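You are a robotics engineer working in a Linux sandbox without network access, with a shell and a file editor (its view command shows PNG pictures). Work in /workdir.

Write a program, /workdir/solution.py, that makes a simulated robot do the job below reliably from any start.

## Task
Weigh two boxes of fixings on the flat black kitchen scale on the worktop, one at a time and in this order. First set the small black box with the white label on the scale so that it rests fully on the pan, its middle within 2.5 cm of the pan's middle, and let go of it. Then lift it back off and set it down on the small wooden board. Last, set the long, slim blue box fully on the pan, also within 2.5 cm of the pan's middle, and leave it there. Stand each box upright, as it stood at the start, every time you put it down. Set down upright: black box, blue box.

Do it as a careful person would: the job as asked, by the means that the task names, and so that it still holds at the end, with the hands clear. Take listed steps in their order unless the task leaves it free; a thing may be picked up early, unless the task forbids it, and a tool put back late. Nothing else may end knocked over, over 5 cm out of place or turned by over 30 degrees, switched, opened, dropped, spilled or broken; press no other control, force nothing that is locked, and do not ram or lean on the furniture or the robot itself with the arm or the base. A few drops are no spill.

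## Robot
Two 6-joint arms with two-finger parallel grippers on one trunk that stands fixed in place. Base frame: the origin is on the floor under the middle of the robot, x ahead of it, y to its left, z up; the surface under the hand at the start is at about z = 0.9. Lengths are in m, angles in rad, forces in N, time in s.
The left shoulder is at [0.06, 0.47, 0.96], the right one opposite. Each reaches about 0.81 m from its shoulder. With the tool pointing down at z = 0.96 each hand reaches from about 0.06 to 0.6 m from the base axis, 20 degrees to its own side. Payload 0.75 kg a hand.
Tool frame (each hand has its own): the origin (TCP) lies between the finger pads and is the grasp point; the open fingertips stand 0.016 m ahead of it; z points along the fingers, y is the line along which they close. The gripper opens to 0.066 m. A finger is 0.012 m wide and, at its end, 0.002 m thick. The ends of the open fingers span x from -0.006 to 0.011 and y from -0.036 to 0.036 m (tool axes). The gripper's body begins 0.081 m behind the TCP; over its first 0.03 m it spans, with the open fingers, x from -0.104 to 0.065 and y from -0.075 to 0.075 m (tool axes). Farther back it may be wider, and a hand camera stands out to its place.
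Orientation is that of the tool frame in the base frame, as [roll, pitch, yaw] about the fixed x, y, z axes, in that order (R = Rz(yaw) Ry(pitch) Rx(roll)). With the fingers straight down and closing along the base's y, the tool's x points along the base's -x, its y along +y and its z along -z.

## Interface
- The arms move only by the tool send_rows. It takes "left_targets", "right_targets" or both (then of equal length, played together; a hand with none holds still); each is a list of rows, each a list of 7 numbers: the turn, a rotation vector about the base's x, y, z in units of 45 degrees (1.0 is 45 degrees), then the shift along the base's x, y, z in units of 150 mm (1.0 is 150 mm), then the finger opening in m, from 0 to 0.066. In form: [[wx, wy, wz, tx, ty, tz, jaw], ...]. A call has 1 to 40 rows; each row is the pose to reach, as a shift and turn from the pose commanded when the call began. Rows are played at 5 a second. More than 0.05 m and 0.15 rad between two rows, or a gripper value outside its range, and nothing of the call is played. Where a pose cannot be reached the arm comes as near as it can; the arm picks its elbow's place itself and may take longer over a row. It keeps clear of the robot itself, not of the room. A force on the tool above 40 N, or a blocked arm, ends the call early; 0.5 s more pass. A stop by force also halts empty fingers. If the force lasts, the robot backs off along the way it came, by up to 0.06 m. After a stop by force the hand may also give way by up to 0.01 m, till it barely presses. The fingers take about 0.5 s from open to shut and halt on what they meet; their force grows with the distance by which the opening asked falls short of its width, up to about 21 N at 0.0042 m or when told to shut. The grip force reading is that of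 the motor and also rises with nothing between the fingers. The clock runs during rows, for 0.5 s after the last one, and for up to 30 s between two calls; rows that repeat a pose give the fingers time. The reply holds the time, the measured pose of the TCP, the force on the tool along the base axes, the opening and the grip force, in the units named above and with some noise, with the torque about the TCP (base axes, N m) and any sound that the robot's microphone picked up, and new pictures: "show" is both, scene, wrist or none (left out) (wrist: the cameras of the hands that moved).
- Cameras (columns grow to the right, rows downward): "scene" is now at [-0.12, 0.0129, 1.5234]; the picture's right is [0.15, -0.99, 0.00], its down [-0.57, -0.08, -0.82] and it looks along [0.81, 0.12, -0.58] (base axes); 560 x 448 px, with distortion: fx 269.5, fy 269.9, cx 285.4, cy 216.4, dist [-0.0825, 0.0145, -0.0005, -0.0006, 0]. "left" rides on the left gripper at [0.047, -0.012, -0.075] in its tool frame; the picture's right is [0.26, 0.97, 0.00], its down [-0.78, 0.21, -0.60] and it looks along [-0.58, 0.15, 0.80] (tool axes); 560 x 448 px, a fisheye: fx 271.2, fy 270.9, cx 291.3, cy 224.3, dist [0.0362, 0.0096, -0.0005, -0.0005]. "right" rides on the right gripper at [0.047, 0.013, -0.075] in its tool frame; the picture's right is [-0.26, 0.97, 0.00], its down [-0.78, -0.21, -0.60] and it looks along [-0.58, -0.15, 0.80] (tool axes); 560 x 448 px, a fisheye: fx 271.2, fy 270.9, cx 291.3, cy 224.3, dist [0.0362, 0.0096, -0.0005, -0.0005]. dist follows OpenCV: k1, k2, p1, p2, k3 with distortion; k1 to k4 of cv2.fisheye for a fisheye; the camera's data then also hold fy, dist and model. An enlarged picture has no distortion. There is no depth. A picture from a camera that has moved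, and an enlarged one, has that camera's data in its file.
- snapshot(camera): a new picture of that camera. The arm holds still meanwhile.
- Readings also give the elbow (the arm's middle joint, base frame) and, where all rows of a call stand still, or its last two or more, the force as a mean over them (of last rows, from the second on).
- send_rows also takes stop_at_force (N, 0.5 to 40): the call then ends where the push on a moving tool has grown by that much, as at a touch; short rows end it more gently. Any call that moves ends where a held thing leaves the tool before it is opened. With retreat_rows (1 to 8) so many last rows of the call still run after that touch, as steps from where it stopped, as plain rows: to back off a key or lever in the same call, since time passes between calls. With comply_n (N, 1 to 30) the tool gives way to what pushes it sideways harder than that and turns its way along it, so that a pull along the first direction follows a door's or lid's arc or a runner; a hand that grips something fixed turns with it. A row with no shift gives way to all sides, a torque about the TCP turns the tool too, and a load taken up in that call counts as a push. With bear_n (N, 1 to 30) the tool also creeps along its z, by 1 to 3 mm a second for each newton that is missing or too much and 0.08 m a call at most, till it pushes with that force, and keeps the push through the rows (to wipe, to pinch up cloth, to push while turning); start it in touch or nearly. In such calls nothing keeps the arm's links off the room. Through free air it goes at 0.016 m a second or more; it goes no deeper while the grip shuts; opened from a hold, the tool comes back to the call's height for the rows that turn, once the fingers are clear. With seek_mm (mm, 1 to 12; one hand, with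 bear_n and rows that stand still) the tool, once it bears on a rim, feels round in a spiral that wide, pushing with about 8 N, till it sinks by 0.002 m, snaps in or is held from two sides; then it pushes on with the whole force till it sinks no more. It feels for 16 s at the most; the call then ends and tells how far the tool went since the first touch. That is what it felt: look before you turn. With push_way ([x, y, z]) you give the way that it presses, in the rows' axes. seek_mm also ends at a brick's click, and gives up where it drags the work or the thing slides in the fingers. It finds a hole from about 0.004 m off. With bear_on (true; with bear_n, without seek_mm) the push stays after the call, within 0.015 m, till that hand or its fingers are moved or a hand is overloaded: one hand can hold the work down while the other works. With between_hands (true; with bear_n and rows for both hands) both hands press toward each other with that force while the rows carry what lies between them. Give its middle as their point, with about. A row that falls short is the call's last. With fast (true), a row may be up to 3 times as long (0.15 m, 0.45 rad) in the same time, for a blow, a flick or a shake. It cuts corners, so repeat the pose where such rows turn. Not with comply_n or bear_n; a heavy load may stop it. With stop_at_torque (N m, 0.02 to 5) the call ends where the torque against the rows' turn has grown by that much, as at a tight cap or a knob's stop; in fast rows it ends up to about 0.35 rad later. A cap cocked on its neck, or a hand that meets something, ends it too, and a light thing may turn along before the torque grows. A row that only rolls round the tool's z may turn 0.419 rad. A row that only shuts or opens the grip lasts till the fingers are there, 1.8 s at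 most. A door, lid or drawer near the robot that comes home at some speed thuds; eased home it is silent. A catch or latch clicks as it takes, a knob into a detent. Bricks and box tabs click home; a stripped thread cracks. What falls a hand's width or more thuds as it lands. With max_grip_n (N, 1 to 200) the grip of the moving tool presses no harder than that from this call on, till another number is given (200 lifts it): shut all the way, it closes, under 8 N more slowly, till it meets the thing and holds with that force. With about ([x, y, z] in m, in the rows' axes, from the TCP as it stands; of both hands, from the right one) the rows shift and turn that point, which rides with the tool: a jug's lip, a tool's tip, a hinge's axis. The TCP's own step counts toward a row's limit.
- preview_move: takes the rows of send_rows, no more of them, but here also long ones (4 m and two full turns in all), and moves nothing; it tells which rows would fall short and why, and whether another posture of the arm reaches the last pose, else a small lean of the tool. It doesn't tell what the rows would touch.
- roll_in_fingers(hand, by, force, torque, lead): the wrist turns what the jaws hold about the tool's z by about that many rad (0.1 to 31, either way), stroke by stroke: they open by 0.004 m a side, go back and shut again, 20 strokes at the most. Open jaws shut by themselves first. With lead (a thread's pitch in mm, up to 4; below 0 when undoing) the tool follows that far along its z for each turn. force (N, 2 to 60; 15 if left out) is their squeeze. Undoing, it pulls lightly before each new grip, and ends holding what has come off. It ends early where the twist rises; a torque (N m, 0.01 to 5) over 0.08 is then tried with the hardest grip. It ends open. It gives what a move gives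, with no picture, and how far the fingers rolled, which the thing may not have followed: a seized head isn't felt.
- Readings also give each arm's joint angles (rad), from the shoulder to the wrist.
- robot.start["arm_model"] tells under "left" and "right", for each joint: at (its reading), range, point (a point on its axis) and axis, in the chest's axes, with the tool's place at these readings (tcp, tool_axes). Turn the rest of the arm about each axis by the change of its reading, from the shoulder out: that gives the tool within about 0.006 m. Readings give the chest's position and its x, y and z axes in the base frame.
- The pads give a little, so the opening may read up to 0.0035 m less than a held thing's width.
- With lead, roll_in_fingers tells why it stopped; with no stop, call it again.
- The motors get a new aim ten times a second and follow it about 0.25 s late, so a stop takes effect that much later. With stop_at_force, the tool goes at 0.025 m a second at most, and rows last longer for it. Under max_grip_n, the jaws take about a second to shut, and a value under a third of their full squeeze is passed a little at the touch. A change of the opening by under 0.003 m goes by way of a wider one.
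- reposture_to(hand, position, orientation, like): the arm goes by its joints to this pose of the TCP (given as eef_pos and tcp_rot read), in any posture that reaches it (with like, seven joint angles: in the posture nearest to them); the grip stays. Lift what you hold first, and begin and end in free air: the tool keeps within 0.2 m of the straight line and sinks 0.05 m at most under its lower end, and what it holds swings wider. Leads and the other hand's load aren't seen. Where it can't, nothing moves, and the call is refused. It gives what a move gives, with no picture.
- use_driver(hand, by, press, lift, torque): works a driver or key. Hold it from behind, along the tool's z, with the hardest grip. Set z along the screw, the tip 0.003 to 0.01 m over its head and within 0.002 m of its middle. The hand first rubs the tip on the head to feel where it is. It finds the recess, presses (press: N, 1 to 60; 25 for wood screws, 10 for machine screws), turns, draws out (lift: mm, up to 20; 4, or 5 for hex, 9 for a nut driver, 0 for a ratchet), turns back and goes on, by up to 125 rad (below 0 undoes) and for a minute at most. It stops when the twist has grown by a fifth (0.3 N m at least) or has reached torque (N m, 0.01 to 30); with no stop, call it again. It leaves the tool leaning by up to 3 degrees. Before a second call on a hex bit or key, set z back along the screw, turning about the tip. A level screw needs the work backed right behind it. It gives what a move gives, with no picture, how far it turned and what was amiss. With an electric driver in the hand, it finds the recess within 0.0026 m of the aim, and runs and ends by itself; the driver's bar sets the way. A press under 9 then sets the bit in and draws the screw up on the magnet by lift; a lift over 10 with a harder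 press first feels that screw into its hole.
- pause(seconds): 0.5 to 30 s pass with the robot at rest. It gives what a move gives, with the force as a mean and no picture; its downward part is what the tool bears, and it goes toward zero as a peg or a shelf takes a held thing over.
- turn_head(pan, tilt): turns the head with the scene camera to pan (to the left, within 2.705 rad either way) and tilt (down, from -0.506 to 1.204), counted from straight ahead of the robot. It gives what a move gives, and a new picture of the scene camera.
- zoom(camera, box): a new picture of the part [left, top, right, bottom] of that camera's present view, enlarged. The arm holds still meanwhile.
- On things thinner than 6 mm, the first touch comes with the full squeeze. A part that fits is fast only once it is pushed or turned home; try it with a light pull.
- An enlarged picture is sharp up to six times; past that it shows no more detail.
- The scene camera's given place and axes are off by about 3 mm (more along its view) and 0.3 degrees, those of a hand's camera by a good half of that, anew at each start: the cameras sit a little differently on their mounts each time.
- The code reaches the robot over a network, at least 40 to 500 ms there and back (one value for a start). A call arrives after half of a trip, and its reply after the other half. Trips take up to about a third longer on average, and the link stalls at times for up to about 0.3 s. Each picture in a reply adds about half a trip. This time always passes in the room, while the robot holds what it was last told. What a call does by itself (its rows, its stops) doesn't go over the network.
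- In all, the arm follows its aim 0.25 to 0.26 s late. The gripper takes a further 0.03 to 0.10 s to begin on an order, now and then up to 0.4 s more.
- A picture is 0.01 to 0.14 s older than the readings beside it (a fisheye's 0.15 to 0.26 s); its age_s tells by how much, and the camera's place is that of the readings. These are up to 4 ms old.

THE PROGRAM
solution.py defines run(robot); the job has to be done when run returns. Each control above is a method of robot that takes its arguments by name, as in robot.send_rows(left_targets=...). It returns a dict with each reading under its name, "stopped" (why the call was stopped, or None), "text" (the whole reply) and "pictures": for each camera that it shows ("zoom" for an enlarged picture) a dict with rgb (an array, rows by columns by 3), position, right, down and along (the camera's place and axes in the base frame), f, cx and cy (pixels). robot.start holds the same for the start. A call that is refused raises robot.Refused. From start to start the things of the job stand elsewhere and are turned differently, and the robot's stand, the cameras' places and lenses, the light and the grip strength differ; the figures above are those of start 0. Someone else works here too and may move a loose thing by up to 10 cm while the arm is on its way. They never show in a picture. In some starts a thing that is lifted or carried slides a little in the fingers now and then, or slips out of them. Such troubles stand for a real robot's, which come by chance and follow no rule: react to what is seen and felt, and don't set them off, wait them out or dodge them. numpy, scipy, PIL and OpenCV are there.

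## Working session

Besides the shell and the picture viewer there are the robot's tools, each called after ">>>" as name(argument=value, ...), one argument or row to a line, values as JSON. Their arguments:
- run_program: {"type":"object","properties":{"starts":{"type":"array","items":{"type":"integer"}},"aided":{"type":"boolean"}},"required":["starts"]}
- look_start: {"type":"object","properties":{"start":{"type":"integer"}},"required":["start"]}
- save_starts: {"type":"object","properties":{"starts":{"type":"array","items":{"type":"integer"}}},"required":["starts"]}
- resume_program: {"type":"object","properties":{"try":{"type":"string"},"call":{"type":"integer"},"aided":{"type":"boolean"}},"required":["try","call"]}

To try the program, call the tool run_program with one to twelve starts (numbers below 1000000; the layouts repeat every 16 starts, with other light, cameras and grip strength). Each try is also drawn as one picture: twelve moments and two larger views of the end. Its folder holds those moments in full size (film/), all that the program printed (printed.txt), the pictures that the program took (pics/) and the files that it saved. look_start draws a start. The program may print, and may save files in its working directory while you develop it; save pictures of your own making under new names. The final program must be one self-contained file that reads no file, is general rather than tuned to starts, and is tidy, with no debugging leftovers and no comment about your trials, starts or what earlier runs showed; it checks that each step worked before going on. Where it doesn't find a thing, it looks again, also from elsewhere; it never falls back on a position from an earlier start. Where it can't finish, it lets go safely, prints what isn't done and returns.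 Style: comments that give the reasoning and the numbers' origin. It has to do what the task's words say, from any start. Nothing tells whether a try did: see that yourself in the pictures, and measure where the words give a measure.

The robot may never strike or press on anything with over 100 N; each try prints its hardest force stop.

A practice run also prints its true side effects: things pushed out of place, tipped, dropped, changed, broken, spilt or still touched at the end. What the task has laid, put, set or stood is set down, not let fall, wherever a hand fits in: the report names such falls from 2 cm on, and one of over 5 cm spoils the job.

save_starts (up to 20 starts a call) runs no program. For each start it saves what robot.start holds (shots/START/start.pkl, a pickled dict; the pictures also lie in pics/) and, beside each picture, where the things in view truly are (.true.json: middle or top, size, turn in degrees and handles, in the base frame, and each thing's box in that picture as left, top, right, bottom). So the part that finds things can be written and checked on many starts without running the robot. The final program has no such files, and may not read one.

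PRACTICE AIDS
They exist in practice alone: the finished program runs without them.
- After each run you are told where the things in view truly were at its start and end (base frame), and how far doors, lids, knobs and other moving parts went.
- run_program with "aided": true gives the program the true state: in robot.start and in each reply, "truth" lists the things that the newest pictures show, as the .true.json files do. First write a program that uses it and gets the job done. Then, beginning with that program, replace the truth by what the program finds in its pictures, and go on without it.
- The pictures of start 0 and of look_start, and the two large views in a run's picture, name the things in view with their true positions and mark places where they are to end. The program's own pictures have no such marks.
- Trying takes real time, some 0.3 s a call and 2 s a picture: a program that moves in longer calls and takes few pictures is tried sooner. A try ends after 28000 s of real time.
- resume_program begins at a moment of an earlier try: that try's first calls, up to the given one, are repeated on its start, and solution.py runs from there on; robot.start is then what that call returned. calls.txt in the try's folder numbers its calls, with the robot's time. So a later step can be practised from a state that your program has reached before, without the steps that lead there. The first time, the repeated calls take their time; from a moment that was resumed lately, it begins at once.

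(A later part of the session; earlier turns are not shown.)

```bash
cd /workdir/dev; python3 verify.py 020; cd ../runs; echo "slides: $(cat 019*/printed.txt 020*/printed.txt | grep -c 'has slid') in $(grep -l 'has slid' 019*/printed.txt 020*/printed.txt | wc -l) tries"; cat 019*/printed.txt 020*/printed.txt | sort | uniq -c; cmp ../solution.py ../dev/final_v1.py && cmp ../solution.py 020_start2029/solution.py && echo same-file; ls 020_start2015/pics | grep png | tr '\n' ' '; ls 020_start2015/film | tr '\n' ' '; grep -B12 turn_head 020_start2015/calls.txt | tail -13 | tr '\n' ';'
```

```text
2012 060_zoom.png match 1.00 off 3 mm, inside 22 mm
2013 056_zoom.png match 1.00 off 2 mm, inside 16 mm
2014 152_zoom.png match 1.00 off 1 mm, inside 24 mm
2015 101_zoom.png match 1.00 off 0 mm, inside 20 mm
2016 068_zoom.png match 1.00 off 2 mm, inside 23 mm
2017 061_zoom.png match 1.00 off 2 mm, inside 17 mm
2018 060_zoom.png match 1.00 off 1 mm, inside 24 mm
2019 135_zoom.png match 0.90 off 1 mm, inside 23 mm
2020 105_zoom.png match 1.00 off 0 mm, inside 25 mm
2021 060_zoom.png match 1.00 off 1 mm, inside 17 mm
2028 079_zoom.png match 1.00 off 1 mm, inside 24 mm
2029 055_zoom.png match 0.98 off 1 mm, inside 18 mm
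slides: 10 in 6 tries
     24 Done: the black box was weighed and stands on the board, the blue box on the scale.
      2 Starting afresh: something has been moved.
      2 Starting afresh: the black box slipped out of the fingers.
      1 Starting afresh: the left hand does not see the things where they were.
      1 Starting afresh: the right hand does not see the things where they were.
      4 The black box has slid in the fingers; it is put down and gripped anew.
      6 The blue box has slid in the fingers; it is put down and gripped anew.
same-file
000_left.png 000_right.png 000_scene.png 009_scene.png 010_zoom.png 012_right.png 015_zoom.png 016_right.png 018_zoom.png 019_right.png 022_zoom.png 023_right.png 025_right.png 028_right.png 034_right.png 035_zoom.png 049_scene.png 050_zoom.png 052_right.png 055_zoom.png 056_right.png 058_zoom.png 059_right.png 062_zoom.png 063_right.png 065_right.png 069_right.png 073_right.png 075_zoom.png 077_right.png 078_zoom.png 082_right.png 083_zoom.png 092_right.png 101_zoom.png 102_right.png 105_zoom.png 106_right.png 108_zoom.png 109_right.png 111_zoom.png 112_right.png 114_right.png 118_right.png 122_right.png 123_zoom.png 126_right.png 127_zoom.png 131_right.png 132_zoom.png 140_right.png 149_zoom.png 150_right.png 152_zoom.png 153_right.png 155_zoom.png 156_right.png 158_zoom.png 160_right.png 162_right.png 165_right.png 172_right.png 173_right.png 179_right.png 187_zoom.png 188_right.png 191_zoom.png 192_right.png 194_zoom.png 195_right.png 197_zoom.png 198_right.png 200_right.png 203_right.png 208_right.png 209_zoom.png 213_right.png 214_zoom.png 217_right.png 218_zoom.png 227_right.png 235_zoom.png 00_0s.png 01_18s.png 02_58s.png 03_76s.png 04_92s.png 05_132s.png 06_164s.png 07_196s.png 08_232s.png 09_274s.png 10_348s.png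 11_393s.png 26 66.7 s send_rows;27 66.8 s snapshot;28 67.1 s zoom;29 69.9 s send_rows;30 72.3 s send_rows;31 75.8 s send_rows;32 79.4 s send_rows;33 80.8 s send_rows;34 82.3 s send_rows;35 83.7 s send_rows;36 85.4 s send_rows;37 91.0 s send_rows;38 92.1 s turn_head;
```

View /tmp/weighed_020.png

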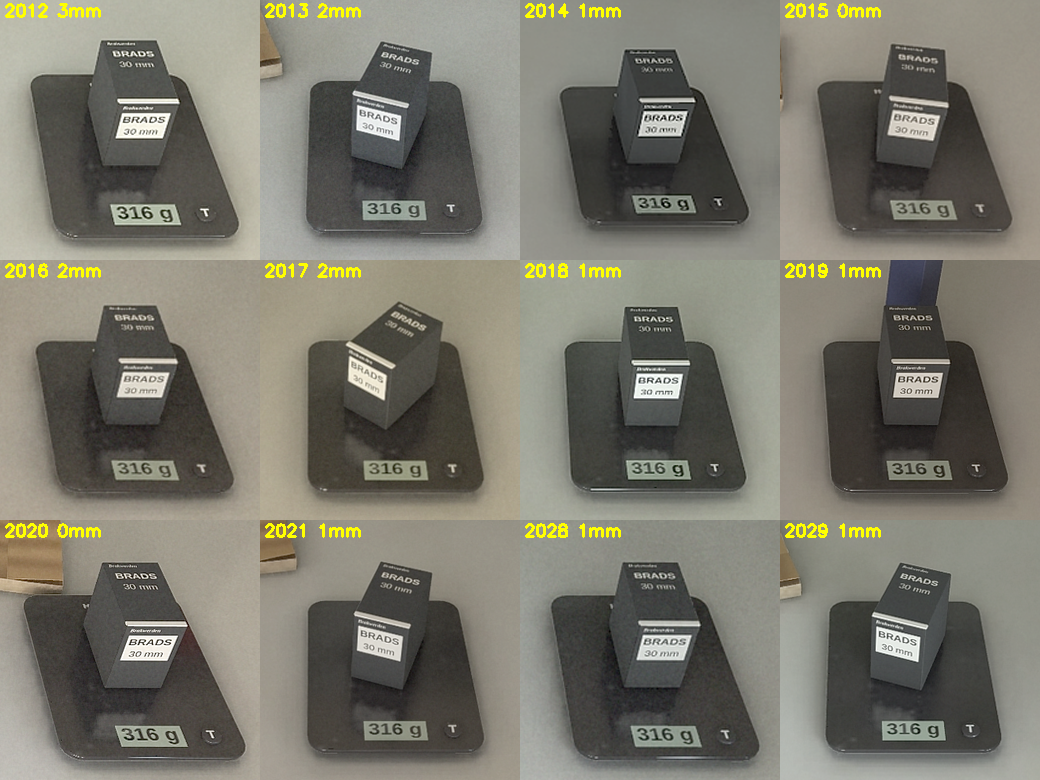

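```bash
cd /workdir/runs; python3 - <<'EOF'
import glob,os
from PIL import Image,ImageDraw
ds=['020_start2015','019_start1013','019_start1018','020_start2019','020_start2028']
im=Image.new('RGB',(340*5,272*2))
for k,d in enumerate(ds):
    fs=sorted(glob.glob(d+'/pics/*.png')); ns=[int(os.path.basename(f)[:3]) for f in fs]
    i=[i for i,f in enumerate(fs) if 'scene' in f][2]
    before=[fs[j] for j in range(1,i) if 'zoom' in fs[j] and (ns[j]-ns[j-1]>=6 or 'scene' in fs[j-1])][-1]
    for r,f in enumerate((before,fs[i+1])):
        a=Image.open(f).convert('RGB').resize((340,272)); ImageDraw.Draw(a).text((3,3),d[-4:]+' '+os.path.basename(f),fill=(255,255,0)); im.paste(a,(k*340,r*272))
im.save('/tmp/moved.png')
EOF
```

```text
(no output)
```

View /tmp/moved.png

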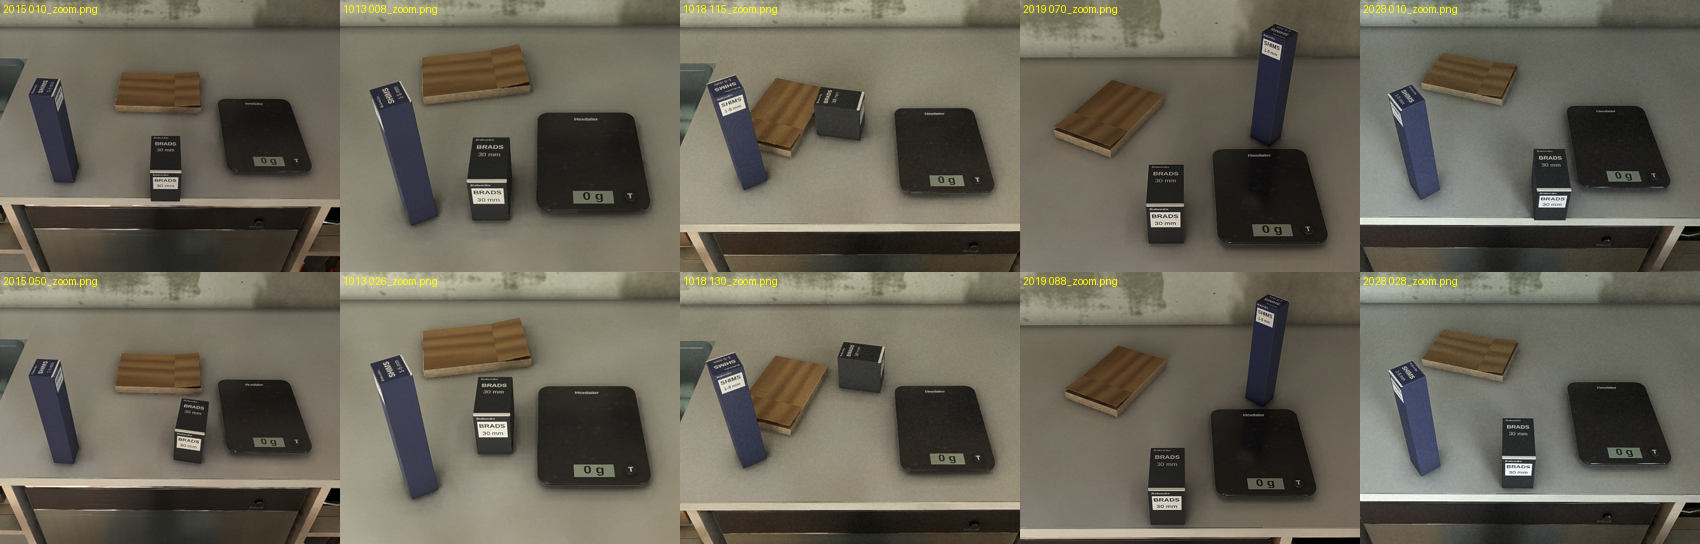

